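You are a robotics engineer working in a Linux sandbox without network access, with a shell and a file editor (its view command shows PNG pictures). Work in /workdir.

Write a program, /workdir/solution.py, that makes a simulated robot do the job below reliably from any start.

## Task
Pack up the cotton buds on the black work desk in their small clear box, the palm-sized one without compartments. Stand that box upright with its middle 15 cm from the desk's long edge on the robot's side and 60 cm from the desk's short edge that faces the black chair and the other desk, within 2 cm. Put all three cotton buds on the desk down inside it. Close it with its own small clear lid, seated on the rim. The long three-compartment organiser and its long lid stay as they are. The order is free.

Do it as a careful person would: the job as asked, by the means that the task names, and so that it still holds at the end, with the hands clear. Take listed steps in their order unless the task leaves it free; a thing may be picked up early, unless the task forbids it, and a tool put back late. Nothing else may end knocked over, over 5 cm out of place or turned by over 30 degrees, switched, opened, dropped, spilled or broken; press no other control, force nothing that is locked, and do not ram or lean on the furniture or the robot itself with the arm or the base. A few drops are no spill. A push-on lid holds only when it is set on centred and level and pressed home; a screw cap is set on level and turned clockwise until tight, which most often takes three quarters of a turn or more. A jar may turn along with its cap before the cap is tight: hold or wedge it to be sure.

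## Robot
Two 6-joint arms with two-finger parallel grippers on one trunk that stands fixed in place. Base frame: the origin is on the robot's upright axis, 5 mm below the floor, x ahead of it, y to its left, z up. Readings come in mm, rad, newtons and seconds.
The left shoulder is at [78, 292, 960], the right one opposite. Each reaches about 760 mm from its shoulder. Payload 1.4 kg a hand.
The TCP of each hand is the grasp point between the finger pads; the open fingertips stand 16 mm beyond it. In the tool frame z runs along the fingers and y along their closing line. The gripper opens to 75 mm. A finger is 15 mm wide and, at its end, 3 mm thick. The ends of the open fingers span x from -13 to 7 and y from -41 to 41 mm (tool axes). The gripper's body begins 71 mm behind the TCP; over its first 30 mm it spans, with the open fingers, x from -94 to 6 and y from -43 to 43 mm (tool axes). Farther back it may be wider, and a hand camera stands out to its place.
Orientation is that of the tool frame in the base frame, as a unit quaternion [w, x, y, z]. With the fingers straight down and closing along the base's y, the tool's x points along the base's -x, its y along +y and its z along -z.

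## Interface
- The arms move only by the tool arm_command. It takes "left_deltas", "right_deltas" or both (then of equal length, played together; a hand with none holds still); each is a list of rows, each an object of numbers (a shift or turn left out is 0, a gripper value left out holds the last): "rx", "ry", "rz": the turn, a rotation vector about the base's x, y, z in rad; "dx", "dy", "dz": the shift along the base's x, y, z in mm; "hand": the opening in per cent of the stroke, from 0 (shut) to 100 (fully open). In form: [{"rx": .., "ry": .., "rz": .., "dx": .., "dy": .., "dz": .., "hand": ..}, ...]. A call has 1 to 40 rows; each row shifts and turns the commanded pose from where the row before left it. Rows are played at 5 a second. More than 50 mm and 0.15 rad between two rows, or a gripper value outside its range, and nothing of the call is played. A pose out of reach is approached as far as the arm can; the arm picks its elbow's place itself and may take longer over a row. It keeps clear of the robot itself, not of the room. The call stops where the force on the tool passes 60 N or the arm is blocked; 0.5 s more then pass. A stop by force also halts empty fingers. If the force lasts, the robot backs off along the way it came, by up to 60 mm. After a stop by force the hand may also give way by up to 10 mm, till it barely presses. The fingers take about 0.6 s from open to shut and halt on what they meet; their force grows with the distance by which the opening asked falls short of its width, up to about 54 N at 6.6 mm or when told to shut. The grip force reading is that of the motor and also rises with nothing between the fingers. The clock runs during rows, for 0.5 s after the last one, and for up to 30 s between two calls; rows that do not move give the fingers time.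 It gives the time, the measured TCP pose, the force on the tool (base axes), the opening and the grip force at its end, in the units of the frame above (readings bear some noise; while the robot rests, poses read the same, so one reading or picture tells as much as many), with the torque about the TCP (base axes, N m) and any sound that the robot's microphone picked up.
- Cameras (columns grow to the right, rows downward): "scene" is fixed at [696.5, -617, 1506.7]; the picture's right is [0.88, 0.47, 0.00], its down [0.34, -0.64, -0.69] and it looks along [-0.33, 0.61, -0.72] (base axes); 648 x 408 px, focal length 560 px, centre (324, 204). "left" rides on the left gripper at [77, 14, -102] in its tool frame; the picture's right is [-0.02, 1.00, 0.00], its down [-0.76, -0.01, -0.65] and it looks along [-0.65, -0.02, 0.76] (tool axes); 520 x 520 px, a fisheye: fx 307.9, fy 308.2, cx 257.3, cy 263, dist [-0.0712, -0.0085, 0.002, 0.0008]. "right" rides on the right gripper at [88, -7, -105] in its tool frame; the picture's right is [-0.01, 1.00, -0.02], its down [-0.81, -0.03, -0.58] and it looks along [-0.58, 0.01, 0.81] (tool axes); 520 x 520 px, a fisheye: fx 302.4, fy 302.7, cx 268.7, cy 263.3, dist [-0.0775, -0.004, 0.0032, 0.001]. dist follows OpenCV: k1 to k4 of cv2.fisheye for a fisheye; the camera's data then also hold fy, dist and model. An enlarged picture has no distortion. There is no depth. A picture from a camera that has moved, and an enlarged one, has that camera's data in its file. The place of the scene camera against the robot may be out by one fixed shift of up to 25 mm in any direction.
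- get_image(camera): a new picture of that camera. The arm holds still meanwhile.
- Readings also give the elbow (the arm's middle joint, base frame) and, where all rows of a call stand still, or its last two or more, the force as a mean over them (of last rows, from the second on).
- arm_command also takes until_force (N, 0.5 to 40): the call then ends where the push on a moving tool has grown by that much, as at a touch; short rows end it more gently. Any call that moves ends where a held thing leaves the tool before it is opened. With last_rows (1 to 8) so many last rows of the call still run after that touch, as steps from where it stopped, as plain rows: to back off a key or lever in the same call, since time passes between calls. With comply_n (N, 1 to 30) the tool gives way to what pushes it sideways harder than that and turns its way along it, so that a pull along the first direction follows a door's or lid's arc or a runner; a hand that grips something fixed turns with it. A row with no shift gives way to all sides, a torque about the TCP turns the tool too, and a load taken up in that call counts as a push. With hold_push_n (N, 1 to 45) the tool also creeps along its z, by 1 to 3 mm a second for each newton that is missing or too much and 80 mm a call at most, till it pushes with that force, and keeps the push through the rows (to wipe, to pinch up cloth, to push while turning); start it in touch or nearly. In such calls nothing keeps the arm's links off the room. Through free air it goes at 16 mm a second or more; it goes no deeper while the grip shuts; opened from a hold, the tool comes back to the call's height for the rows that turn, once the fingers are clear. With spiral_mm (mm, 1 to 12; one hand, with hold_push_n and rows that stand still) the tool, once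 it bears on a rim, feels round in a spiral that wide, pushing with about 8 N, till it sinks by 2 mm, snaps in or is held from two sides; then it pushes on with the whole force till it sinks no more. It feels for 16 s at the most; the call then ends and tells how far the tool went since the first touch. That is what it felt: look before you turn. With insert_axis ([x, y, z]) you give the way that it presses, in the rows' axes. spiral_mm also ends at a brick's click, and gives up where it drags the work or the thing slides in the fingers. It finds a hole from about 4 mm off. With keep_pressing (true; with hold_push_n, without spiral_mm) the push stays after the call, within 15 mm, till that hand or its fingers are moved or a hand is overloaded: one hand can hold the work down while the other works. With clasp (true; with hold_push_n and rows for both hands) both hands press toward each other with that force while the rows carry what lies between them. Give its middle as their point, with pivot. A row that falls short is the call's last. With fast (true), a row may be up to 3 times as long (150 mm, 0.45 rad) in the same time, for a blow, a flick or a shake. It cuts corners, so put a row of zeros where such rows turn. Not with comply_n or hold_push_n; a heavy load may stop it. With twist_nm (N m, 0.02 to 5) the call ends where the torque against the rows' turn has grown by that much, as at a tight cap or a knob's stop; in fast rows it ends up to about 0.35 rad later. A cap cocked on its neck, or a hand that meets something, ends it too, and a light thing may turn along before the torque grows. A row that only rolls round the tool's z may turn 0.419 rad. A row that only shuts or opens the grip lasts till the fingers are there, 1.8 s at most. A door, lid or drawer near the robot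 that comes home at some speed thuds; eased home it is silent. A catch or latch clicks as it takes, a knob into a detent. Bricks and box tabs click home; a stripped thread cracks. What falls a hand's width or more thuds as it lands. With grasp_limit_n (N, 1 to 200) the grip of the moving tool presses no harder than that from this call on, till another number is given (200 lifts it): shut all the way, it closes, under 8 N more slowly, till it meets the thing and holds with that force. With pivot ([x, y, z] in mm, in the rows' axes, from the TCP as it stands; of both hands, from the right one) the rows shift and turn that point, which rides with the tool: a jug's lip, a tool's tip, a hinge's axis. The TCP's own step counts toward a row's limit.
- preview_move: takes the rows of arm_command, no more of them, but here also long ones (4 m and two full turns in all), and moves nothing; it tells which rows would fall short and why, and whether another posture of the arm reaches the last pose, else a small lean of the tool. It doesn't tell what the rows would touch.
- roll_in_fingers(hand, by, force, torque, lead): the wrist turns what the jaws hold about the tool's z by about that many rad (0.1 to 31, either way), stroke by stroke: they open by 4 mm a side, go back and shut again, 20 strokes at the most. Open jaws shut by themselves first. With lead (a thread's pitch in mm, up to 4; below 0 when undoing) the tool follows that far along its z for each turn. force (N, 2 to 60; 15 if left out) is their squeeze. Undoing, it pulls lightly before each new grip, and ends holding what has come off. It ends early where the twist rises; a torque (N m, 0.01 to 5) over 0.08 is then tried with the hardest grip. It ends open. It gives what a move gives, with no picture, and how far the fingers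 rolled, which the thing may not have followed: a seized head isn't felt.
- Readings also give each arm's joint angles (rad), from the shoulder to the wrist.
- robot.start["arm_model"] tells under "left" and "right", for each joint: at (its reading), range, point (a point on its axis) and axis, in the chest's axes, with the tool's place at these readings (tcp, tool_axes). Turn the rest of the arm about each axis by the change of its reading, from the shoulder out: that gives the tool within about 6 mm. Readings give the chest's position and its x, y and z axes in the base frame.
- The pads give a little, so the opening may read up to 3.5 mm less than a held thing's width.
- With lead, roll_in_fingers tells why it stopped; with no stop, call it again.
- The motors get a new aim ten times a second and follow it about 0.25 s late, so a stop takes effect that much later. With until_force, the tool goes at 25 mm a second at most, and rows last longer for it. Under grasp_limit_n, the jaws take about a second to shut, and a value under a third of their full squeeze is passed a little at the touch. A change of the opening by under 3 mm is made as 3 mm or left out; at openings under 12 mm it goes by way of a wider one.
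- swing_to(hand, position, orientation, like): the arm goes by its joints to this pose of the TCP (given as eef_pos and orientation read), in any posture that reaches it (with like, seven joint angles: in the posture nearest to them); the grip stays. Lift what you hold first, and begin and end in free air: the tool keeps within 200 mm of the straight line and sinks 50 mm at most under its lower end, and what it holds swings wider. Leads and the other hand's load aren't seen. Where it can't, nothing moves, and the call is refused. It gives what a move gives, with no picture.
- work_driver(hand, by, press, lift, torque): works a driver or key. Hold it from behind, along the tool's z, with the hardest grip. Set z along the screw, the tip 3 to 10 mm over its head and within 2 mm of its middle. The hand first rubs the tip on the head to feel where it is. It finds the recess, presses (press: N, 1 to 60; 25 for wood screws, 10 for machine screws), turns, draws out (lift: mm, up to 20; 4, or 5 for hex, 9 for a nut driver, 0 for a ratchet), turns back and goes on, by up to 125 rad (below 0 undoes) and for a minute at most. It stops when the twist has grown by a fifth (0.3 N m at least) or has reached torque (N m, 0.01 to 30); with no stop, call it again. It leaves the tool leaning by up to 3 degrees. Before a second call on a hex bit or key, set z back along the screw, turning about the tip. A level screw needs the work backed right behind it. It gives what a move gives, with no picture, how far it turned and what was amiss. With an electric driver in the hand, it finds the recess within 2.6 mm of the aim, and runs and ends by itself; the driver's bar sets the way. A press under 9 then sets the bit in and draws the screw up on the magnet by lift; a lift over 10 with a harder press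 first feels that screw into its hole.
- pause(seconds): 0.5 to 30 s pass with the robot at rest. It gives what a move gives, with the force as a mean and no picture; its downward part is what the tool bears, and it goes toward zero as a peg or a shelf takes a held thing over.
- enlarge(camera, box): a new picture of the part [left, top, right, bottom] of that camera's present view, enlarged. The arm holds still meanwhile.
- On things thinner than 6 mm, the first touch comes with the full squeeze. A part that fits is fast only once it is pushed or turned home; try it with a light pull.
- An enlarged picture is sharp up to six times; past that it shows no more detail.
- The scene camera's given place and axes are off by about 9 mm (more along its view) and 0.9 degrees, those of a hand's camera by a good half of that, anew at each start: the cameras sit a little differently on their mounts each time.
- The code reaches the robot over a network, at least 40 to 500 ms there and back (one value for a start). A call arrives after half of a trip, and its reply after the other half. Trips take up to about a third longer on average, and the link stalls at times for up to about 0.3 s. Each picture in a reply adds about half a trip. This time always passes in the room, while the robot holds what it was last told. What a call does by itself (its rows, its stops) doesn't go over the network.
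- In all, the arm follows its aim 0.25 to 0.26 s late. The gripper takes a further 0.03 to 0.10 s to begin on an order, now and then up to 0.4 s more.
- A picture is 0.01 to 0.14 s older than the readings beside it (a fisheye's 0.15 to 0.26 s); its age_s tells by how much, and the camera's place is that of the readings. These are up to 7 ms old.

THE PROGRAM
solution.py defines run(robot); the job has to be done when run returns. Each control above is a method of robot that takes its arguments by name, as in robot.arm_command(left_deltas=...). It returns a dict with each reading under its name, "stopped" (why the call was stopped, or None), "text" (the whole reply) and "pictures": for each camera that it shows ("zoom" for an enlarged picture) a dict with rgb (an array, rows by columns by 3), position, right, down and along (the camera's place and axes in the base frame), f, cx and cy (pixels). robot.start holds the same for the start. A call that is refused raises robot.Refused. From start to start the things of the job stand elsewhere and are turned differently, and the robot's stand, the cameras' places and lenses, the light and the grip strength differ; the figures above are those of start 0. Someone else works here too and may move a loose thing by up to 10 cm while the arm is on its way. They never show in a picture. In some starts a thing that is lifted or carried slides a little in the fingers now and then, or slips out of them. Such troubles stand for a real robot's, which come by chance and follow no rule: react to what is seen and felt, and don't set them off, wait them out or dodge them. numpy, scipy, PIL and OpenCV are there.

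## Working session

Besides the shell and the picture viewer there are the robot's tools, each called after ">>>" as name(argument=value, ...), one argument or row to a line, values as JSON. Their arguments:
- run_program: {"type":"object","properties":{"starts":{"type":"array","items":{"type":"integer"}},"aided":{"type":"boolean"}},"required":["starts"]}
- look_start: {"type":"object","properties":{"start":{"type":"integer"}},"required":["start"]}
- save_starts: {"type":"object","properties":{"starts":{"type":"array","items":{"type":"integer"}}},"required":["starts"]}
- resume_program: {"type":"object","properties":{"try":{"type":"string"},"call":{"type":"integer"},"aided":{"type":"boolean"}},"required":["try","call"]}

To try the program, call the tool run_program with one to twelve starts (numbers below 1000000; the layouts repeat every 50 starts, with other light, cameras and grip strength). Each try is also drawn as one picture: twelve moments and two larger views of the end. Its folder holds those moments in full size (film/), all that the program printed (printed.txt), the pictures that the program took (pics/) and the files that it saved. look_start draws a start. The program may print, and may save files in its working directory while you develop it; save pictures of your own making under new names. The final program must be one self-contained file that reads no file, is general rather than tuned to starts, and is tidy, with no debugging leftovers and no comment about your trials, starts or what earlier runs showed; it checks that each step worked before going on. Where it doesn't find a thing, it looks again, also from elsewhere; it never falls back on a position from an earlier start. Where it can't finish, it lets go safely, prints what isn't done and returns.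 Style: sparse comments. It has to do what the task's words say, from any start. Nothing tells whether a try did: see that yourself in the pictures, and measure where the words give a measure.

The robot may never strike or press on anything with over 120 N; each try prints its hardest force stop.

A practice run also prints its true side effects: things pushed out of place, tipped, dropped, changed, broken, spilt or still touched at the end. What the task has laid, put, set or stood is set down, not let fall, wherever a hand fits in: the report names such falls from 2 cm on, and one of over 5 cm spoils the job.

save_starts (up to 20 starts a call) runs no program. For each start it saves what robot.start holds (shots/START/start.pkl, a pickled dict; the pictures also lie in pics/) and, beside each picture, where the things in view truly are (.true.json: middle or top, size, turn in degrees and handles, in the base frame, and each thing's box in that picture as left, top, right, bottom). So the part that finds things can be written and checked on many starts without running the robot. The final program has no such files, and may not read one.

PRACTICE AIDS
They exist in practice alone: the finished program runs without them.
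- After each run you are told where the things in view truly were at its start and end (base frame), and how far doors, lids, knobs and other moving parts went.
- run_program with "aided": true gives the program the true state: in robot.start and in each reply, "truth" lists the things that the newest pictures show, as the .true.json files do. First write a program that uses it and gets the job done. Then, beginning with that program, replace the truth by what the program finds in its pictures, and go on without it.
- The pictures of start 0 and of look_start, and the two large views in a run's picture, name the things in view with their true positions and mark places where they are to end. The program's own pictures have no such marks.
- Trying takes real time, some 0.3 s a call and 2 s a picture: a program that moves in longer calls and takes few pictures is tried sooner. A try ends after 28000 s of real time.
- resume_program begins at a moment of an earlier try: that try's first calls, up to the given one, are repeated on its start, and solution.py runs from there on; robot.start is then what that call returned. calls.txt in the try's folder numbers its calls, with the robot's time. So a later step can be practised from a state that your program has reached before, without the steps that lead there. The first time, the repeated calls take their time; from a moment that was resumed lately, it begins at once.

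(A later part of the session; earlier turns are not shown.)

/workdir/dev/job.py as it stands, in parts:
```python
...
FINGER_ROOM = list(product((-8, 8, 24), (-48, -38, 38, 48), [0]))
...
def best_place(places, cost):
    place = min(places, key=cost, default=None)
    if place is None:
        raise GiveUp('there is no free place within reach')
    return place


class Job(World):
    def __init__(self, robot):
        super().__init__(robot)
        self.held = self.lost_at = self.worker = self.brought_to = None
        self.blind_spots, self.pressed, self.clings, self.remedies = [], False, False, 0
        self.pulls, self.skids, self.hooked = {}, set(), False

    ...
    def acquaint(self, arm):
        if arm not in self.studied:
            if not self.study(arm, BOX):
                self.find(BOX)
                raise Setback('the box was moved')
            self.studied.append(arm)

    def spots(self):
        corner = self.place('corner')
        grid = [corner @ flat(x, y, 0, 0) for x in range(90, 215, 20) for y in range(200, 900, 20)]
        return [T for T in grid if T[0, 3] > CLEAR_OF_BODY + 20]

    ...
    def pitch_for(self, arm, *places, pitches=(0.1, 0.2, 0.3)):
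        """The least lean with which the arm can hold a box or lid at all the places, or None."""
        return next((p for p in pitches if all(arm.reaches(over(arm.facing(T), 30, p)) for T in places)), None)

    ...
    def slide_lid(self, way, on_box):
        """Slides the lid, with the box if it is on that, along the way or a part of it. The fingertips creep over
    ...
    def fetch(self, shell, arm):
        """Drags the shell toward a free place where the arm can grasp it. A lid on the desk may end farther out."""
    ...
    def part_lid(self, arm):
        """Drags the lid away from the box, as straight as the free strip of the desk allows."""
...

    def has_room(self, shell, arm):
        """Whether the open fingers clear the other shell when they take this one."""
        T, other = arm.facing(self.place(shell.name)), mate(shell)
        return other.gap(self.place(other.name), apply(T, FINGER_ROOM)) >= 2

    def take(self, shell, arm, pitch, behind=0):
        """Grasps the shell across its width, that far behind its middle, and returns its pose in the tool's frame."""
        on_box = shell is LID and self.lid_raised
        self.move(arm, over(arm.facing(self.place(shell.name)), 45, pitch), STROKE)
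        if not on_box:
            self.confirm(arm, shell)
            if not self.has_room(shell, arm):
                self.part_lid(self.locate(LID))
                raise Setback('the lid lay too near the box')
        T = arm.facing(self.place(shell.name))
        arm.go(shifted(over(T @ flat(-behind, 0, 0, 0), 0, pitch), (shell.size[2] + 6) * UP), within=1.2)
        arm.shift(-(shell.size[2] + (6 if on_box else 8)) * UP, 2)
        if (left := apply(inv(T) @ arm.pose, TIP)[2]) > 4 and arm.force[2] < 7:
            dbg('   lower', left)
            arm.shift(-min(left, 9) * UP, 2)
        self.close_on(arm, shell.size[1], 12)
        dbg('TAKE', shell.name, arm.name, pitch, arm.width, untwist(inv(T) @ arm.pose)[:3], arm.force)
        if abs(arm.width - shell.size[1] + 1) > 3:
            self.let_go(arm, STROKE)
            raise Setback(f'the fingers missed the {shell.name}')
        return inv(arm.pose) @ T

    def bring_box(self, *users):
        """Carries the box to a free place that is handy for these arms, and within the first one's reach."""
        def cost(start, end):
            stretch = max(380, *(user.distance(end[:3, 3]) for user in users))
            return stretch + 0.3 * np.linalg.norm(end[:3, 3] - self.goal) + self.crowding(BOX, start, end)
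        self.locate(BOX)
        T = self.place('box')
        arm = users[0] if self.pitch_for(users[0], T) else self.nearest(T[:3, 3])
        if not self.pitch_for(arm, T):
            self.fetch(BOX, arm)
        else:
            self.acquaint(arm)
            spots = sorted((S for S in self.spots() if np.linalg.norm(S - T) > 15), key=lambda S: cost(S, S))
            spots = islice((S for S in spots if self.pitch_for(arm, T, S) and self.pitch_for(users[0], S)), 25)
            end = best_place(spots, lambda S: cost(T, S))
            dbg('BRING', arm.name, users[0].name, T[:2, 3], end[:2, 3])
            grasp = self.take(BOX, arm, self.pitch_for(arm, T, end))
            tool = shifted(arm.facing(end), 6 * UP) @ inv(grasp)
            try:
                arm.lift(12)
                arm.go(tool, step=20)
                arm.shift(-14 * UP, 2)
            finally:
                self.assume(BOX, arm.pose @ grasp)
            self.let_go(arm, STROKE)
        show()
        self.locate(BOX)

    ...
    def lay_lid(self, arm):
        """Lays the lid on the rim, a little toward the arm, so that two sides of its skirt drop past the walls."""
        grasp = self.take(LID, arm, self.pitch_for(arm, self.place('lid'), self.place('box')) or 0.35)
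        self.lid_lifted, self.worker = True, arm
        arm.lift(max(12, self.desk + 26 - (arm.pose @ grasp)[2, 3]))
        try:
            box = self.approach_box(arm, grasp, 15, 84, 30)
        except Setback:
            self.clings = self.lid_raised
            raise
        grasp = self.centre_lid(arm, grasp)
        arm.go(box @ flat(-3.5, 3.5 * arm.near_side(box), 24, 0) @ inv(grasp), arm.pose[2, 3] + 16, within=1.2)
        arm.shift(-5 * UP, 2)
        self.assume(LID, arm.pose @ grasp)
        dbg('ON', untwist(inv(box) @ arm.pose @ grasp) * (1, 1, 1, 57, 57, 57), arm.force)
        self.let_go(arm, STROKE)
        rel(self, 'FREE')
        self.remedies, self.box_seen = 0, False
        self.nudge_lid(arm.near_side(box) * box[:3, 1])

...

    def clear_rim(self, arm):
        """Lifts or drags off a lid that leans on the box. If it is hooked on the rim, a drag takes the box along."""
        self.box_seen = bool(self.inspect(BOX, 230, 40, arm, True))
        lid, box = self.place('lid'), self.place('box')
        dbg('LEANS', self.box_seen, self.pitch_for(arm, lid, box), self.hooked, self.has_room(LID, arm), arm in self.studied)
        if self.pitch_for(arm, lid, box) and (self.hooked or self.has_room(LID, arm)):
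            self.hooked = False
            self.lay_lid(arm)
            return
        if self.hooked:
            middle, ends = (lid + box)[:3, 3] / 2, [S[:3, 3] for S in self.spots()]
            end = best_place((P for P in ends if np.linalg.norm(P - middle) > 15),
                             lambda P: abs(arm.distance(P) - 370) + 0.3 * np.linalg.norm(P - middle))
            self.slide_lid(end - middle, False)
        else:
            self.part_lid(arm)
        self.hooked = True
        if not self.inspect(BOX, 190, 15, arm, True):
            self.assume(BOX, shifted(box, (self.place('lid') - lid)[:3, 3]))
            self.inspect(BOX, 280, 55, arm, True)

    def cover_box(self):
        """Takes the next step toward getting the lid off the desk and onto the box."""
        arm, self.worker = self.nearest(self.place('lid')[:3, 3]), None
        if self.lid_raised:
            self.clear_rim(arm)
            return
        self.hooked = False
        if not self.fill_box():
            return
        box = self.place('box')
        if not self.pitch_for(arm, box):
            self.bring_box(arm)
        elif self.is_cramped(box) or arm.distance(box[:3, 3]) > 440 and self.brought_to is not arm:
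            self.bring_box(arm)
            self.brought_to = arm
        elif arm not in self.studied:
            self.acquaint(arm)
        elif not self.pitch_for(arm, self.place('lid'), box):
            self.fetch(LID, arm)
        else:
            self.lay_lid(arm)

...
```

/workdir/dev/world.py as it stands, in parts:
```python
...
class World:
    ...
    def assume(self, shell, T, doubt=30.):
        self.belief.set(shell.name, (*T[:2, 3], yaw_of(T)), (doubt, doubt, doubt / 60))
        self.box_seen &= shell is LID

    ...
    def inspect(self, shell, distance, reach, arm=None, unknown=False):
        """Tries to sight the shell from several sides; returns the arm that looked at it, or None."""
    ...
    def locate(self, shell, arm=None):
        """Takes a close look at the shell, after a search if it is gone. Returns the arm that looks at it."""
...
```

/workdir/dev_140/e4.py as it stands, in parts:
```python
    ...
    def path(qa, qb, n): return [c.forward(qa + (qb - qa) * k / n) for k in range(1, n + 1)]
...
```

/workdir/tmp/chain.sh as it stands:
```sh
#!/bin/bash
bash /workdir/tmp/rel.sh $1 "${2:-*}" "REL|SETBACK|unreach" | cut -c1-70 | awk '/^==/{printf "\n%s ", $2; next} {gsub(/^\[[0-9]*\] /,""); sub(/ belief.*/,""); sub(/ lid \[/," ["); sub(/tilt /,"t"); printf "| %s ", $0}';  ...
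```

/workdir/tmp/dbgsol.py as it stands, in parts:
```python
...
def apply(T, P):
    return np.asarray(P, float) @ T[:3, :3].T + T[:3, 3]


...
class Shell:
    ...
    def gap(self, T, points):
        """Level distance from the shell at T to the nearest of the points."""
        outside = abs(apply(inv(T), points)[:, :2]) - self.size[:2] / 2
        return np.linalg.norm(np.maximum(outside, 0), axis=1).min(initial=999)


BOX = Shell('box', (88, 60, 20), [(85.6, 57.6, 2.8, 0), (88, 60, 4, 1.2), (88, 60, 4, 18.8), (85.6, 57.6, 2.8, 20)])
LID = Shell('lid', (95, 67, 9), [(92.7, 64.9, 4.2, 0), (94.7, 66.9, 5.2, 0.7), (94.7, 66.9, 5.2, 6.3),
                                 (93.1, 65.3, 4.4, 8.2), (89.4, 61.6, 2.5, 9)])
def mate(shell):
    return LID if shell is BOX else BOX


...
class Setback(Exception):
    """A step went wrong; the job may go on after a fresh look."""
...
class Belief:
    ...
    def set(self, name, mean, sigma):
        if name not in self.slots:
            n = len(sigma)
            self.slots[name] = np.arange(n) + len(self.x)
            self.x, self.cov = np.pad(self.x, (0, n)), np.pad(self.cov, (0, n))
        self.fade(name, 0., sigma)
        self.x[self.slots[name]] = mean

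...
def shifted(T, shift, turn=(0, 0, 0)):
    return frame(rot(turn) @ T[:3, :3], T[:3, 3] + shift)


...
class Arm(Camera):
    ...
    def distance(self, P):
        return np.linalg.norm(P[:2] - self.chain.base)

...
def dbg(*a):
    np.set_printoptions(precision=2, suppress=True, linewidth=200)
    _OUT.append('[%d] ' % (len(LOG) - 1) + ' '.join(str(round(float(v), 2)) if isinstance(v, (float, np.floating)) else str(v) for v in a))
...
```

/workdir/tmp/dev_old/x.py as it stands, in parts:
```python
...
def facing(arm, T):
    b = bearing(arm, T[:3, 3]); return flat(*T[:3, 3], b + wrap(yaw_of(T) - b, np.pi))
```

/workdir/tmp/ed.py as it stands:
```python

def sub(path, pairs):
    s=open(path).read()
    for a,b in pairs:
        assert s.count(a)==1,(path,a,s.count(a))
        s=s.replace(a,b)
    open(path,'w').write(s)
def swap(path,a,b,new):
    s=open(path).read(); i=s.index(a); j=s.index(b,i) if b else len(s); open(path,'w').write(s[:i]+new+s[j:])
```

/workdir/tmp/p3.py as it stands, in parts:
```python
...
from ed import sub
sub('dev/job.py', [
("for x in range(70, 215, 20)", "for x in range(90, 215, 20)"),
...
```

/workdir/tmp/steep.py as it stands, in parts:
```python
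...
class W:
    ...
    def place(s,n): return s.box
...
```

>>> run_program(
  starts=[2004,2034,2007,2013,2030,2046],
  aided=true,
)

```text
start 2004: the program ran to its end; ended at 606 s after 228 calls; force stops 0; side effects: none; picture: runs/145_start2004/film.png
truly, at the start (base frame, mm): cotton bud box middle [416.0, -318.0, 758.0], turned -1.0 degrees; work desk top [682.0, 13.0, 748.0], turned -94.0 degrees; cotton bud middle [376.0, 94.0, 750.0], turned 142.0 degrees; cotton bud middle [397.0, -155.0, 750.0], turned -81.0 degrees; cotton bud middle [591.0, 96.0, 750.0], turned 161.0 degrees; cotton bud box lid middle [589.0, -108.0, 752.0], turned 150.0 degrees; nail sticker sheet middle [668.0, -352.0, 748.0], its own corners [[643.0, -396.0, 748.0], [704.0, -388.0, 748.0], [694.0, -307.0, 748.0], [632.0, -315.0, 748.0]], 100% lying open; black bead pouch middle [761.0, -294.0, 755.0]
truly, at the end (base frame, mm): cotton bud box middle [436.0, -358.0, 758.0], turned 43.0 degrees; work desk top [682.0, 13.0, 748.0], turned -94.0 degrees; cotton bud middle [376.0, 94.0, 750.0], turned 142.0 degrees; cotton bud middle [397.0, -155.0, 750.0], turned -81.0 degrees; cotton bud middle [591.0, 96.0, 750.0], turned 161.0 degrees; cotton bud box lid middle [436.0, -358.0, 767.0], turned -137.0 degrees; sixty second key middle [671.0, 469.0, 838.0], slid to -0.0 (shut 0.0, open 2.0); thirty second key middle [676.0, 553.0, 838.0], slid to -0.0 (shut 0.0, open 2.0)
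truly, parts that move: sixty second key slides from 0 (shut) to 2 (open) mm: -0 at the start, -0 to -0 on the way, -0 at the end; thirty second key slides from 0 (shut) to 2 (open) mm: -0 at the start, -0 to -0 on the way, -0 at the end
VERDICT goal [ -36. -376.] buds 0 lid [0. 0. 9.] 0 setbacks 3 sets 1 presses 1

start 2034: the program ran to its end; ended at 315 s after 110 calls; force stops 0; side effects: none; picture: runs/145_start2034/film.png
truly, at the start (base frame, mm): cotton bud box middle [425.0, -51.0, 752.0], turned 7.0 degrees; work desk top [685.0, 58.0, 742.0], turned -86.0 degrees; cotton bud middle [406.0, 164.0, 744.0], turned 176.0 degrees; cotton bud middle [391.0, 63.0, 744.0], turned -81.0 degrees; cotton bud middle [550.0, 259.0, 744.0], turned 77.0 degrees; cotton bud box lid middle [535.0, -170.0, 746.0], turned 60.0 degrees
truly, at the end (base frame, mm): cotton bud box middle [421.0, -94.0, 752.0], turned 3.0 degrees; work desk top [685.0, 58.0, 742.0], turned -86.0 degrees; cotton bud middle [406.0, 164.0, 744.0], turned 176.0 degrees; cotton bud middle [391.0, 66.0, 744.0], turned -79.0 degrees; cotton bud middle [550.0, 259.0, 744.0], turned 77.0 degrees; cotton bud box lid middle [438.0, 1.0, 746.0], turned 6.0 degrees; thirty second key middle [611.0, 592.0, 832.0], slid to -0.0 (shut 0.0, open 2.0); nail lamp middle [647.0, 553.0, 787.0], turned -86.0 degrees; practice tile middle [656.0, 383.0, 747.0], turned 12.0 degrees
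truly, parts that move: sixty second key slides from 0 (shut) to 2 (open) mm: -0 at the start, -0 to -0 on the way, -0 at the end; thirty second key slides from 0 (shut) to 2 (open) mm: -0 at the start, -0 to -0 on the way, -0 at the end
Stopped, as there is no free place within reach. Not done: closing the box; standing the box at its place
VERDICT goal [ -55. -127.] buds 0 lid [17. 95. -6.] 0 setbacks 1 sets 0 presses 0

start 2007: the program ran to its end; ended at 656 s after 232 calls; force stops 0; side effects: none; picture: runs/145_start2007/film.png
truly, at the start (base frame, mm): cotton bud box middle [370.0, -222.0, 759.0], turned -8.0 degrees; work desk top [670.0, -20.0, 749.0], turned -93.0 degrees; cotton bud middle [486.0, 151.0, 751.0], turned 148.0 degrees; cotton bud middle [394.0, -155.0, 751.0], turned 0.0 degrees; cotton bud middle [455.0, 208.0, 751.0], turned -4.0 degrees; cotton bud box lid middle [519.0, -185.0, 753.0], turned -82.0 degrees; practice tile middle [616.0, 272.0, 754.0], turned -16.0 degrees; nail sticker sheet middle [661.0, -385.0, 750.0], its own corners [[636.0, -430.0, 749.0], [697.0, -421.0, 749.0], [686.0, -340.0, 749.0], [624.0, -348.0, 749.0]], 100% lying open; silver stud pouch middle [748.0, -176.0, 752.0]
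truly, at the end (base frame, mm): cotton bud box middle [452.0, -64.0, 759.0], turned -8.0 degrees; work desk top [670.0, -20.0, 749.0], turned -93.0 degrees; cotton bud middle [486.0, 151.0, 751.0], turned 148.0 degrees; cotton bud middle [388.0, -181.0, 751.0], turned -30.0 degrees; cotton bud middle [455.0, 208.0, 751.0], turned -4.0 degrees; cotton bud box lid middle [452.0, -65.0, 768.0], turned 172.0 degrees; practice tile middle [616.0, 272.0, 754.0], turned -16.0 degrees; nail lamp middle [689.0, 476.0, 794.0], turned -93.0 degrees
truly, parts that move: sixty second key slides from 0 (shut) to 2 (open) mm: -0 at the start, -0 to -0 on the way, -0 at the end; thirty second key slides from 0 (shut) to 2 (open) mm: -0 at the start, -0 to -0 on the way, -0 at the end
VERDICT goal [ -8. -45.] buds 0 lid [ 0. -1.  9.] 0 setbacks 3 sets 1 presses 1

start 2013: the program ran to its end; ended at 563 s after 205 calls; force stops 0; side effects: none; picture: runs/145_start2013/film.png
truly, at the start (base frame, mm): cotton bud box middle [376.0, -102.0, 759.0], turned 0.0 degrees; work desk top [660.0, 67.0, 749.0], turned -91.0 degrees; cotton bud middle [460.0, 134.0, 751.0], turned -8.0 degrees; cotton bud middle [363.0, 76.0, 751.0], turned -82.0 degrees; cotton bud middle [529.0, 320.0, 751.0], turned -154.0 degrees; cotton bud box lid middle [521.0, -116.0, 753.0], turned -32.0 degrees; practice tile middle [566.0, 402.0, 754.0], turned -25.0 degrees; sixty second key middle [626.0, 522.0, 839.0], slid to -0.0 (shut 0.0, open 2.0)
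truly, at the end (base frame, mm): cotton bud box middle [464.0, -186.0, 759.0], turned -3.0 degrees; work desk top [660.0, 67.0, 749.0], turned -91.0 degrees; cotton bud middle [460.0, 134.0, 751.0], turned -8.0 degrees; cotton bud middle [363.0, 76.0, 751.0], turned -82.0 degrees; cotton bud middle [529.0, 320.0, 751.0], turned -154.0 degrees; cotton bud box lid middle [464.0, -186.0, 768.0], turned -4.0 degrees; practice tile middle [566.0, 402.0, 754.0], turned -25.0 degrees; sixty second key middle [626.0, 522.0, 839.0], slid to -0.0 (shut 0.0, open 2.0); thirty second key middle [627.0, 606.0, 839.0], slid to -0.0 (shut 0.0, open 2.0); nail lamp middle [661.0, 563.0, 794.0], turned -91.0 degrees
truly, parts that move: sixty second key slides from 0 (shut) to 2 (open) mm: -0 at the start, -0 to -0 on the way, -0 at the end; thirty second key slides from 0 (shut) to 2 (open) mm: -0 at the start, -0 to -0 on the way, -0 at the end
VERDICT goal [  14. -247.] buds 0 lid [0. 0. 9.] 0 setbacks 3 sets 1 presses 1

start 2030: the program ran to its end; ended at 661 s after 257 calls; force stops 0; side effects: none; picture: runs/145_start2030/film.png
truly, at the start (base frame, mm): cotton bud box middle [433.0, -176.0, 763.0], turned 4.0 degrees; work desk top [726.0, 54.0, 753.0], turned -90.0 degrees; cotton bud middle [590.0, 241.0, 755.0], turned -29.0 degrees; cotton bud middle [387.0, 4.0, 755.0], turned 169.0 degrees; cotton bud middle [442.0, 221.0, 755.0], turned 94.0 degrees; cotton bud box lid middle [663.0, -105.0, 757.0], turned 7.0 degrees; practice tile middle [650.0, 372.0, 758.0], turned 10.0 degrees
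truly, at the end (base frame, mm): cotton bud box middle [459.0, -198.0, 763.0], turned -57.0 degrees; work desk top [726.0, 54.0, 753.0], turned -90.0 degrees; cotton bud middle [590.0, 241.0, 755.0], turned -29.0 degrees; cotton bud middle [387.0, 4.0, 755.0], turned 169.0 degrees; cotton bud middle [442.0, 221.0, 755.0], turned 94.0 degrees; cotton bud box lid middle [459.0, -198.0, 773.0], turned -57.0 degrees; sixty second key middle [684.0, 508.0, 843.0], slid to -0.0 (shut 0.0, open 2.0); practice tile middle [650.0, 372.0, 758.0], turned 10.0 degrees
truly, parts that move: sixty second key slides from 0 (shut) to 2 (open) mm: -0 at the start, -0 to -0 on the way, -0 at the end; thirty second key slides from 0 (shut) to 2 (open) mm: -0 at the start, -0 to -0 on the way, -0 at the end
VERDICT goal [ -57. -242.] buds 0 lid [ 0.  0. 10.] 1 setbacks 3 sets 1 presses 1

start 2046: the program ran to its end; ended at 950 s after 277 calls; force stops 0; side effects: bud box tipped; picture: runs/145_start2046/film.png
truly, at the start (base frame, mm): cotton bud box middle [440.0, -277.0, 755.0], turned -2.0 degrees; work desk top [701.0, -10.0, 745.0], turned -95.0 degrees; cotton bud middle [455.0, 227.0, 747.0], turned 74.0 degrees; cotton bud middle [398.0, 27.0, 747.0], turned -31.0 degrees; cotton bud middle [711.0, 152.0, 747.0], turned -24.0 degrees; cotton bud box lid middle [470.0, -125.0, 749.0], turned -68.0 degrees; practice tile middle [638.0, 319.0, 750.0], turned 19.0 degrees
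truly, at the end (base frame, mm): cotton bud box middle [450.0, -219.0, 775.0], turned -14.0 degrees; work desk top [701.0, -10.0, 745.0], turned -95.0 degrees; cotton bud middle [455.0, 227.0, 747.0], turned 74.0 degrees; cotton bud middle [398.0, 27.0, 747.0], turned -31.0 degrees; cotton bud middle [711.0, 152.0, 747.0], turned -24.0 degrees; cotton bud box lid middle [497.0, -165.0, 749.0], turned -169.0 degrees
truly, parts that move: sixty second key slides from 0 (shut) to 2 (open) mm: -0 at the start, -0 to -0 on the way, -0 at the end; thirty second key slides from 0 (shut) to 2 (open) mm: -0 at the start, -0 to -0 on the way, -0 at the end
Stopped, as the box was not found. Not done: closing the box; standing the box at its place
VERDICT goal [ -41. -217.] buds 0 lid [ 47.  54. -26.] 0 setbacks 2 sets 0 presses 0
```

```bash
cd /workdir && cp dev/tidy140.py solution.py; for s in 2034 2046; do echo "=== $s"; grep -E "\] (REL|LEANS|SETBACK|TAKE|DRAG|LIE|ON |BRING|EASE|STOP|TRUE bud box|   lower|   miss )|File|Error" runs/145_start$s/dbg.txt | grep -v "SETBACK dropped" | sed 's/belief.*//; s/  */ /g' | cut -c1-120 | head -50; done; for s in 145_start2004 145_start2007 145_start2013 145_start2030 144_start2001 144_start2008 144_start2016 144_start2019 144_start2022 144_start2039; do echo "=== $s"; grep -E "\] (REL DROPPED|LEANS|SETBACK|TAKE|TRUE bud box lid|ON )" runs/$s/dbg.txt | grep -v "SETBACK dropped" | awk '/DROP/{f=1} /\] ON /{exit} f' | sed 's/belief.*//; s/  */ /g' | cut -c1-100; done
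```

```text
=== 2034
[47] BRING right right [424.01 -50.24] [425.05 -89.03]
[52] TAKE box right 0.1 59.8 [ 1.63 -0.97 17.46] [0.3 0.6 4.7]
[57] TRUE bud box [421.0, -94.0, 752.0] 3.0 0 [742.0, 762.0]
[57] TRUE bud box lid [535.0, -170.0, 746.0] 60.0 0 [742.0, 751.0]
[68] TAKE lid right 0.1 66.7 [ 0.87 -0.93 17.86] [-7. -2.6 3.5]
[74] REL DROPPED box [421.0, -94.0] 3.0 lid [-30. 57. 5.] 10.0 tilt 18 [ 0. 29.] 
 File "solution.py", line 1777, in _run
 File "solution.py", line 1808, in <lambda>
 File "solution.py", line 1236, in persist
 File "solution.py", line 1722, in close_box
 File "solution.py", line 1708, in cover_box
 File "solution.py", line 1435, in bring_box
 File "solution.py", line 1219, in best_place
=== 2046
[50] TAKE lid right 0.1 66.6 [-0.2 0.32 18.67] [-1.3 0.7 3.9]
[56] REL DROPPED box [440.0, -277.0] -2.0 lid [-22. -54. 5.] -24.0 tilt 18 [ 0. 30.] 
[79] LEANS True 0.1 False False True
[79] DRAG right 0.1 0.0 [ 424.25 -316.54] [ 416.39 -353.72] 0
[82] miss [ -8.3 -30.63 -0. ] [ 2.1 6.6 13.7]
[83] miss [ 1.5 19.57 0. ] [0.8 1.9 5.4]
[84] miss [ 0.6 18.57 0. ] [ 2.2 -1.3 5.4]
[85] miss [-0.2 8.17 0. ] [ 3.9 -2.8 3.6]
[86] miss [-1.2 -0.33 0. ] [ 5.7 -3.8 5.7]
[88] TRUE bud box [440.0, -278.0, 755.0] -2.0 0 [745.0, 765.0]
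[88] TRUE bud box lid [417.0, -366.0, 749.0] 168.0 0 [745.0, 754.0]
[99] TAKE lid right 0.1 66.6 [ 0.42 -1.4 18.69] [-3.5 1.7 3.8]
[105] REL DROPPED box [440.0, -278.0] -2.0 lid [38. 67. 5.] 22.0 tilt 13 [ 0. 31.] 
[128] LEANS True 0.1 False False True
[128] DRAG right 0.1 0.0 [ 475.3 -221.85] [ 490.85 -174.32] 0
[131] miss [0.11 5.68 0. ] [-6.5 -2.6 2.4]
[132] miss [-0.29 1.48 0. ] [-6.1 -3.1 3.6]
[134] TRUE bud box [450.0, -219.0, 775.0] -14.0 90 [745.0, 805.0]
[134] TRUE bud box lid [497.0, -165.0, 749.0] -169.0 0 [745.0, 754.0]
 File "solution.py", line 1777, in _run
 File "solution.py", line 1808, in <lambda>
 File "solution.py", line 1236, in persist
 File "solution.py", line 1722, in close_box
 File "solution.py", line 1702, in cover_box
 File "solution.py", line 1804, in _nofill
 File "solution.py", line 1034, in locate
 File "solution.py", line 1028, in find
=== 145_start2004
[78] REL DROPPED box [416.0, -318.0] -1.0 lid [93. 39. 4.] -24.0 tilt 18 [ 0. 29.] 
[101] LEANS True 0.1 False True True
[106] TAKE lid right 0.1 66.7 [ 2.84 1.15 19.41] [-5.6 -0.8 2.3]
[112] REL DROPPED box [416.0, -317.0] -1.0 lid [-49. -69. -6.] 0.0 tilt 0 [0. 9.] 
[150] TRUE bud box lid [380.0, -437.0, 752.0] 179.0 0 [748.0, 757.0]
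[150] SETBACK the lid lay too near the box
[159] TAKE lid right 0.1 66.7 [ 1.6 -1.89 18.58] [ 2. -0.4 5.8]
=== 145_start2007
[85] REL DROPPED box [421.0, -55.0] -3.0 lid [ 26. -67. -6.] -1.0 tilt 0 [0. 9.] 
[125] TRUE bud box lid [457.0, -160.0, 753.0] 175.0 0 [749.0, 758.0]
[125] SETBACK the lid lay too near the box
[134] TAKE lid right 0.1 66.6 [ 1. -0.55 17.91] [-0.7 0.3 3.9]
[140] REL DROPPED box [421.0, -56.0] -3.0 lid [-13. 51. 5.] 11.0 tilt 18 [ 0. 30.] 
[163] LEANS True 0.2 False False True
[174] TRUE bud box lid [407.0, 44.0, 764.0] -172.0 18 [749.0, 778.0]
[182] LEANS True 0.1 True False False
[187] TAKE lid left 0.1 66.6 [ 0.56 -0.22 18.57] [-2.1 0.8 2.5]
=== 145_start2013
[80] REL DROPPED box [428.0, -218.0] -1.0 lid [-29. 82. -6.] -12.0 tilt 0 [0. 9.] 
[113] TRUE bud box lid [396.0, -101.0, 753.0] -12.0 0 [749.0, 758.0]
[113] SETBACK the lid lay too near the box
[122] TAKE lid right 0.1 66.7 [ 1.41 -0.4 18.73] [-1. -0.4 3.4]
[128] REL DROPPED box [428.0, -218.0] -1.0 lid [ 78. -22. 6.] 3.0 tilt 12 [ 0. 32.] 
[157] LEANS True 0.2 False True True
[161] TAKE lid right 0.2 66.7 [-1.29 0.21 13.61] [-4.4 -0.1 -0.7]
=== 145_start2030
[87] REL DROPPED box [433.0, -176.0] 4.0 lid [ 29. -58. 5.] 27.0 tilt 18 [ 0. 29.] 
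[112] LEANS True 0.1 False False True
[125] TRUE bud box lid [475.0, -280.0, 768.0] 17.0 18 [753.0, 782.0]
[131] LEANS True 0.1 True False True
[135] TAKE lid right 0.1 66.8 [ 1.63 0.15 18.9 ] [ 3.7 -0.9 4.1]
[141] REL DROPPED box [463.0, -220.0] -10.0 lid [-9. 73. -6.] -2.0 tilt 0 [0. 9.] 
[181] TRUE bud box lid [458.0, -102.0, 757.0] -11.0 0 [753.0, 762.0]
[181] SETBACK the lid lay too near the box
[191] TAKE lid right 0.1 66.8 [ 1.04 1.26 17.85] [0.6 1.1 4. ]
=== 144_start2001
[70] REL DROPPED box [457.0, -175.0] -3.0 lid [ 1. -51. 5.] 8.0 tilt 19 [ 0. 30.] 
[93] LEANS True 0.1 False False True
[106] TRUE bud box lid [462.0, -263.0, 773.0] 3.0 18 [758.0, 788.0]
[112] LEANS True 0.1 True False True
[119] TAKE lid right 0.1 66.6 [ 1.93 0.38 20.58] [-1.7 -0.5 5.6]
[125] REL DROPPED box [462.0, -211.0] -3.0 lid [91. -4. 5.] -5.0 tilt 12 [ 0. 30.] 
[144] SETBACK the lid was lost from sight
[158] SETBACK the lid was lost from sight
[182] TAKE lid right 0.3 0.0 [-0.47 -0.13 19.42] [ 1.1 -0.2 2. ]
[184] SETBACK the fingers missed the lid
[194] TAKE lid right 0.1 66.6 [ 0.67 -1.74 17.77] [-6.6 1.5 3. ]
=== 144_start2008
[87] REL DROPPED box [441.0, -249.0] 0.0 lid [66. 60. 5.] -2.0 tilt 18 [ 0. 30.] 
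[110] LEANS True 0.1 False True True
[114] TAKE lid right 0.1 66.8 [ 3.34 0.53 18.44] [3.6 2.5 3. ]
[120] REL DROPPED box [441.0, -248.0] 1.0 lid [30. 63. 6.] 13.0 tilt 15 [ 0. 32.] 
[136] TAKE lid right 0.1 66.8 [ 1.79 -0.68 17.22] [-2.9 0.2 3.6]
=== 144_start2016
[56] REL DROPPED box [462.0, -169.0] -1.0 lid [ 1. -66. 5.] 4.0 tilt 17 [ 0. 29.] 
[79] LEANS True 0.1 False False True
[86] TRUE bud box lid [462.0, -260.0, 764.0] 1.0 0 [759.0, 768.0]
[98] TAKE lid right 0.1 66.7 [ 0.19 -1.99 18.39] [ 2.7 -0.7 4.4]
[104] REL DROPPED box [462.0, -169.0] -1.0 lid [ 9. -59. 5.] 2.0 tilt 18 [ 0. 30.] 
[130] LEANS True 0.1 True False True
[134] TAKE lid right 0.1 66.7 [ 1.74 -0.26 19.87] [1.6 0.2 3.7]
=== 144_start2019
[116] REL DROPPED box [434.0, -188.0] 1.0 lid [ 0. -81. -5.] -23.0 tilt 0 [0. 9.] 
[144] TAKE lid right 0.1 66.6 [ 0.63 0.42 18.81] [-0.4 -0.8 3.9]
[150] REL DROPPED box [434.0, -188.0] 1.0 lid [ -7. -69. 5.] 13.0 tilt 16 [ 0. 30.] 
[180] TRUE bud box lid [450.0, -280.0, 763.0] 8.0 0 [758.0, 767.0]
[180] SETBACK the lid lay too near the box
[186] SETBACK the lid was moved
[195] TAKE lid right 0.1 66.6 [ 1.66 -0.07 18.24] [-3.7 -0.1 4.2]
=== 144_start2022
[97] REL DROPPED box [451.0, -195.0] 0.0 lid [-23. -55. 6.] -1.0 tilt 18 [ 0. 31.] 
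[120] LEANS True 0.1 False False True
[126] TRUE bud box lid [438.0, -289.0, 757.0] 7.0 0 [752.0, 761.0]
[137] TAKE lid right 0.1 66.5 [ 1.57 -0.07 18.18] [3.4 0.2 4.8]
[143] REL DROPPED box [451.0, -193.0] -1.0 lid [85. -9. 5.] 1.0 tilt 12 [ 0. 31.] 
[168] LEANS True 0.3 True True True
[175] TAKE lid right 0.3 66.8 [-2.23 -0.78 14.23] [-0.5 0.3 0.8]
=== 144_start2039
[69] REL DROPPED box [404.0, -245.0] 6.0 lid [35. 53. 5.] -16.0 tilt 18 [ 0. 30.] 
[92] LEANS True 0.1 False False True
[101] TRUE bud box lid [437.0, -192.0, 763.0] 171.0 19 [747.0, 778.0]
[107] LEANS True 0.1 True False True
[112] TAKE lid right 0.1 66.5 [ 2.05 -0.16 20.82] [-2. -1.1 5.5]
[118] REL DROPPED box [406.0, -241.0] 7.0 lid [-3. 79. 5.] 29.0 tilt 18 [ 0. 30.] 
[134] TAKE lid right 0.1 66.6 [ 0.21 -0.3 18.24] [0.8 0.8 3.8]
```

```bash
cd /workdir && python3 - <<'EOF'
import sys; sys.path.insert(0,'tmp')
from ed import sub, swap
swap('dev/job.py','    def clear_rim(self, arm):','    def cover_box(self):','''    def clear_rim(self, arm):
        """Lifts off a lid that leans on the box. A drag is the last resort, as it may take the box along."""
        self.box_seen = bool(self.inspect(BOX, 230, 40, arm, True))
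        lid, box = self.place('lid'), self.place('box')
        self.leanings += 1
        dbg('LEANS', self.box_seen, self.pitch_for(arm, lid, box), self.leanings, arm in self.studied)
        if not self.pitch_for(arm, lid, box):
            middle, ends = (lid + box)[:3, 3] / 2, [S[:3, 3] for S in self.spots()]
            end = best_place((P for P in ends if np.linalg.norm(P - middle) > 15),
                             lambda P: abs(arm.distance(P) - 370) + 0.3 * np.linalg.norm(P - middle))
            self.slide_lid(end - middle, False)
        elif self.leanings % 3 == 0:
            self.part_lid(arm)
        else:
            self.lay_lid(arm)
            return
        if not self.inspect(BOX, 190, 15, arm, True):
            self.assume(BOX, shifted(box, (self.place('lid') - lid)[:3, 3]))
            self.inspect(BOX, 280, 55, arm, True)

''')
swap('dev/job.py','    def has_room(self, shell, arm):','    def take(self','')
sub('dev/job.py',[
("self.pulls, self.skids, self.hooked = {}, set(), False","self.pulls, self.skids, self.leanings = {}, set(), 0"),
("            return\n        self.hooked = False\n","            return\n"),
('''            if not self.has_room(shell, arm):
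                self.part_lid(self.locate(LID))
                raise Setback('the lid lay too near the box')
        T = arm.facing(self.place(shell.name))
''','''        T, other = arm.facing(self.place(shell.name)), mate(shell)
        if not on_box and other.gap(self.place(other.name), apply(T, FINGER_ROOM)) < 2:
            arm = self.locate(LID)
            if not self.lid_raised:
                self.part_lid(arm)
            raise Setback('the lid lay too near the box')
'''),
("        self.lid_lifted, self.worker = True, arm\n","        self.lid_lifted, self.worker, self.leanings = True, arm, 0\n"),
('''            self.fetch(BOX, arm)
        else:
            self.acquaint(arm)
''','''            self.fetch(BOX, arm)
        elif arm not in self.studied:
            self.acquaint(arm)
            self.bring_box(*users)
            return
        else:
'''),
])
EOF
grep -n "hooked\|has_room" dev/job.py; ./build.sh x.py job.py t_drop.py
```

```text
(no output)
```

>>> run_program(
  starts=[2034,2046,2003,2010,2028,2042],
  aided=true,
)

```text
start 2034: the program ran to its end; ended at 646 s after 250 calls; force stops 0; side effects: none; picture: runs/146_start2034/film.png
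truly, at the start (base frame, mm): cotton bud box middle [425.0, -51.0, 752.0], turned 7.0 degrees; work desk top [685.0, 58.0, 742.0], turned -86.0 degrees; cotton bud middle [406.0, 164.0, 744.0], turned 176.0 degrees; cotton bud middle [391.0, 63.0, 744.0], turned -81.0 degrees; cotton bud middle [550.0, 259.0, 744.0], turned 77.0 degrees; cotton bud box lid middle [535.0, -170.0, 746.0], turned 60.0 degrees
truly, at the end (base frame, mm): cotton bud box middle [455.0, -98.0, 752.0], turned 4.0 degrees; work desk top [685.0, 58.0, 742.0], turned -86.0 degrees; cotton bud middle [406.0, 164.0, 744.0], turned 176.0 degrees; cotton bud middle [391.0, 63.0, 744.0], turned -81.0 degrees; cotton bud middle [550.0, 259.0, 744.0], turned 77.0 degrees; cotton bud box lid middle [455.0, -99.0, 761.0], turned 4.0 degrees; sixty second key middle [616.0, 509.0, 832.0], slid to -0.0 (shut 0.0, open 2.0); thirty second key middle [611.0, 592.0, 832.0], slid to -0.0 (shut 0.0, open 2.0); nail lamp middle [647.0, 553.0, 787.0], turned -86.0 degrees
truly, parts that move: sixty second key slides from 0 (shut) to 2 (open) mm: -0 at the start, -0 to -0 on the way, -0 at the end; thirty second key slides from 0 (shut) to 2 (open) mm: -0 at the start, -0 to -0 on the way, -0 at the end
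VERDICT goal [ -21. -131.] buds 0 lid [ 0. -1.  9.] 0 setbacks 3 sets 2 presses 1

start 2046: the program ran to its end; ended at 473 s after 172 calls; force stops 0; side effects: none; picture: runs/146_start2046/film.png
truly, at the start (base frame, mm): cotton bud box middle [440.0, -277.0, 755.0], turned -2.0 degrees; work desk top [701.0, -10.0, 745.0], turned -95.0 degrees; cotton bud middle [455.0, 227.0, 747.0], turned 74.0 degrees; cotton bud middle [398.0, 27.0, 747.0], turned -31.0 degrees; cotton bud middle [711.0, 152.0, 747.0], turned -24.0 degrees; cotton bud box lid middle [470.0, -125.0, 749.0], turned -68.0 degrees; practice tile middle [638.0, 319.0, 750.0], turned 19.0 degrees
truly, at the end (base frame, mm): cotton bud box middle [447.0, -321.0, 755.0], turned 55.0 degrees; work desk top [701.0, -10.0, 745.0], turned -95.0 degrees; cotton bud middle [455.0, 227.0, 747.0], turned 74.0 degrees; cotton bud middle [398.0, 27.0, 747.0], turned -31.0 degrees; cotton bud middle [711.0, 152.0, 747.0], turned -24.0 degrees; cotton bud box lid middle [447.0, -321.0, 764.0], turned -125.0 degrees; practice tile middle [638.0, 319.0, 750.0], turned 19.0 degrees
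truly, parts that move: sixty second key slides from 0 (shut) to 2 (open) mm: -0 at the start, -0 to -0 on the way, -0 at the end; thirty second key slides from 0 (shut) to 2 (open) mm: -0 at the start, -0 to -0 on the way, -0 at the end
VERDICT goal [ -44. -319.] buds 0 lid [0. 0. 9.] 0 setbacks 2 sets 1 presses 1

start 2003: the program ran to its end; ended at 751 s after 266 calls; force stops 0; side effects: none; picture: runs/146_start2003/film.png
truly, at the start (base frame, mm): cotton bud box middle [480.0, -187.0, 764.0], turned 9.0 degrees; work desk top [681.0, 106.0, 754.0], turned -84.0 degrees; cotton bud middle [376.0, 126.0, 756.0], turned 128.0 degrees; cotton bud middle [468.0, -70.0, 756.0], turned 62.0 degrees; cotton bud middle [546.0, 321.0, 756.0], turned -77.0 degrees; cotton bud box lid middle [659.0, -92.0, 758.0], turned 73.0 degrees
truly, at the end (base frame, mm): cotton bud box middle [450.0, -116.0, 764.0], turned 1.0 degrees; work desk top [681.0, 106.0, 754.0], turned -84.0 degrees; cotton bud middle [376.0, 126.0, 756.0], turned 128.0 degrees; cotton bud middle [443.0, -61.0, 756.0], turned 40.0 degrees; cotton bud middle [546.0, 321.0, 756.0], turned -77.0 degrees; cotton bud box lid middle [450.0, -116.0, 773.0], turned 1.0 degrees; sixty second key middle [597.0, 555.0, 844.0], slid to -0.0 (shut 0.0, open 2.0); practice tile middle [574.0, 434.0, 759.0], turned 4.0 degrees; thirty second key middle [588.0, 638.0, 844.0], slid to -0.0 (shut 0.0, open 2.0); nail lamp middle [626.0, 600.0, 798.0], turned -84.0 degrees
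truly, parts that move: sixty second key slides from 0 (shut) to 2 (open) mm: -0 at the start, -0 to -0 on the way, -0 at the end; thirty second key slides from 0 (shut) to 2 (open) mm: -0 at the start, -0 to -0 on the way, -0 at the end
VERDICT goal [ -23. -190.] buds 0 lid [0. 0. 9.] 0 setbacks 2 sets 2 presses 1

start 2010: the program ran to its end; ended at 476 s after 180 calls; force stops 0; side effects: none; picture: runs/146_start2010/film.png
truly, at the start (base frame, mm): cotton bud box middle [434.0, -250.0, 751.0], turned -4.0 degrees; work desk top [733.0, -52.0, 741.0], turned -95.0 degrees; cotton bud middle [589.0, 37.0, 743.0], turned -33.0 degrees; cotton bud middle [493.0, -169.0, 743.0], turned -92.0 degrees; cotton bud middle [636.0, 152.0, 743.0], turned 149.0 degrees; cotton bud box lid middle [602.0, -188.0, 745.0], turned -165.0 degrees
truly, at the end (base frame, mm): cotton bud box middle [448.0, -222.0, 751.0], turned -55.0 degrees; work desk top [733.0, -52.0, 741.0], turned -95.0 degrees; cotton bud middle [589.0, 37.0, 743.0], turned -33.0 degrees; cotton bud middle [495.0, -169.0, 743.0], turned -92.0 degrees; cotton bud middle [636.0, 152.0, 743.0], turned 149.0 degrees; cotton bud box lid middle [447.0, -222.0, 761.0], turned 125.0 degrees
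VERDICT goal [ -75. -178.] buds 0 lid [-1.  0. 10.] 0 setbacks 2 sets 1 presses 1

start 2028: the program ran to its end; ended at 737 s after 259 calls; force stops 0; side effects: none; picture: runs/146_start2028/film.png
truly, at the start (base frame, mm): cotton bud box middle [524.0, -59.0, 769.0], turned 2.0 degrees; work desk top [719.0, 25.0, 759.0], turned -92.0 degrees; cotton bud middle [463.0, 207.0, 761.0], turned 115.0 degrees; cotton bud middle [420.0, 58.0, 761.0], turned -23.0 degrees; cotton bud middle [644.0, 276.0, 761.0], turned -120.0 degrees; cotton bud box lid middle [689.0, -66.0, 764.0], turned -83.0 degrees
truly, at the end (base frame, mm): cotton bud box middle [443.0, -163.0, 769.0], turned -50.0 degrees; work desk top [719.0, 25.0, 759.0], turned -92.0 degrees; cotton bud middle [463.0, 207.0, 761.0], turned 115.0 degrees; cotton bud middle [420.0, 58.0, 761.0], turned -23.0 degrees; cotton bud middle [644.0, 276.0, 761.0], turned -120.0 degrees; cotton bud box lid middle [443.0, -163.0, 779.0], turned 130.0 degrees; practice tile middle [650.0, 360.0, 764.0], turned 20.0 degrees; sixty second key middle [698.0, 480.0, 849.0], slid to -0.0 (shut 0.0, open 2.0)
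truly, parts that move: sixty second key slides from 0 (shut) to 2 (open) mm: -0 at the start, -0 to -0 on the way, -0 at the end; thirty second key slides from 0 (shut) to 2 (open) mm: -0 at the start, -0 to -0 on the way, -0 at the end
VERDICT goal [ -66. -185.] buds 0 lid [ 0.  0. 10.] 0 setbacks 2 sets 1 presses 1

start 2042: the program ran to its end; ended at 587 s after 221 calls; force stops 0; side effects: none; picture: runs/146_start2042/film.png
truly, at the start (base frame, mm): cotton bud box middle [425.0, -257.0, 763.0], turned -3.0 degrees; work desk top [736.0, 30.0, 753.0], turned -91.0 degrees; cotton bud middle [553.0, 216.0, 755.0], turned -42.0 degrees; cotton bud middle [412.0, -52.0, 755.0], turned 125.0 degrees; cotton bud middle [646.0, 118.0, 755.0], turned -170.0 degrees; cotton bud box lid middle [654.0, -6.0, 758.0], turned 2.0 degrees
truly, at the end (base frame, mm): cotton bud box middle [462.0, -235.0, 763.0], turned -72.0 degrees; work desk top [736.0, 30.0, 753.0], turned -91.0 degrees; cotton bud middle [553.0, 216.0, 755.0], turned -42.0 degrees; cotton bud middle [412.0, -52.0, 755.0], turned 125.0 degrees; cotton bud middle [646.0, 118.0, 755.0], turned -170.0 degrees; cotton bud box lid middle [462.0, -235.0, 773.0], turned -73.0 degrees
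truly, parts that move: sixty second key slides from 0 (shut) to 2 (open) mm: -0 at the start, -0 to -0 on the way, -0 at the end; thirty second key slides from 0 (shut) to 2 (open) mm: -0 at the start, -0 to -0 on the way, -0 at the end
VERDICT goal [ -64. -259.] buds 0 lid [ 0.  0. 10.] 0 setbacks 3 sets 1 presses 1
```

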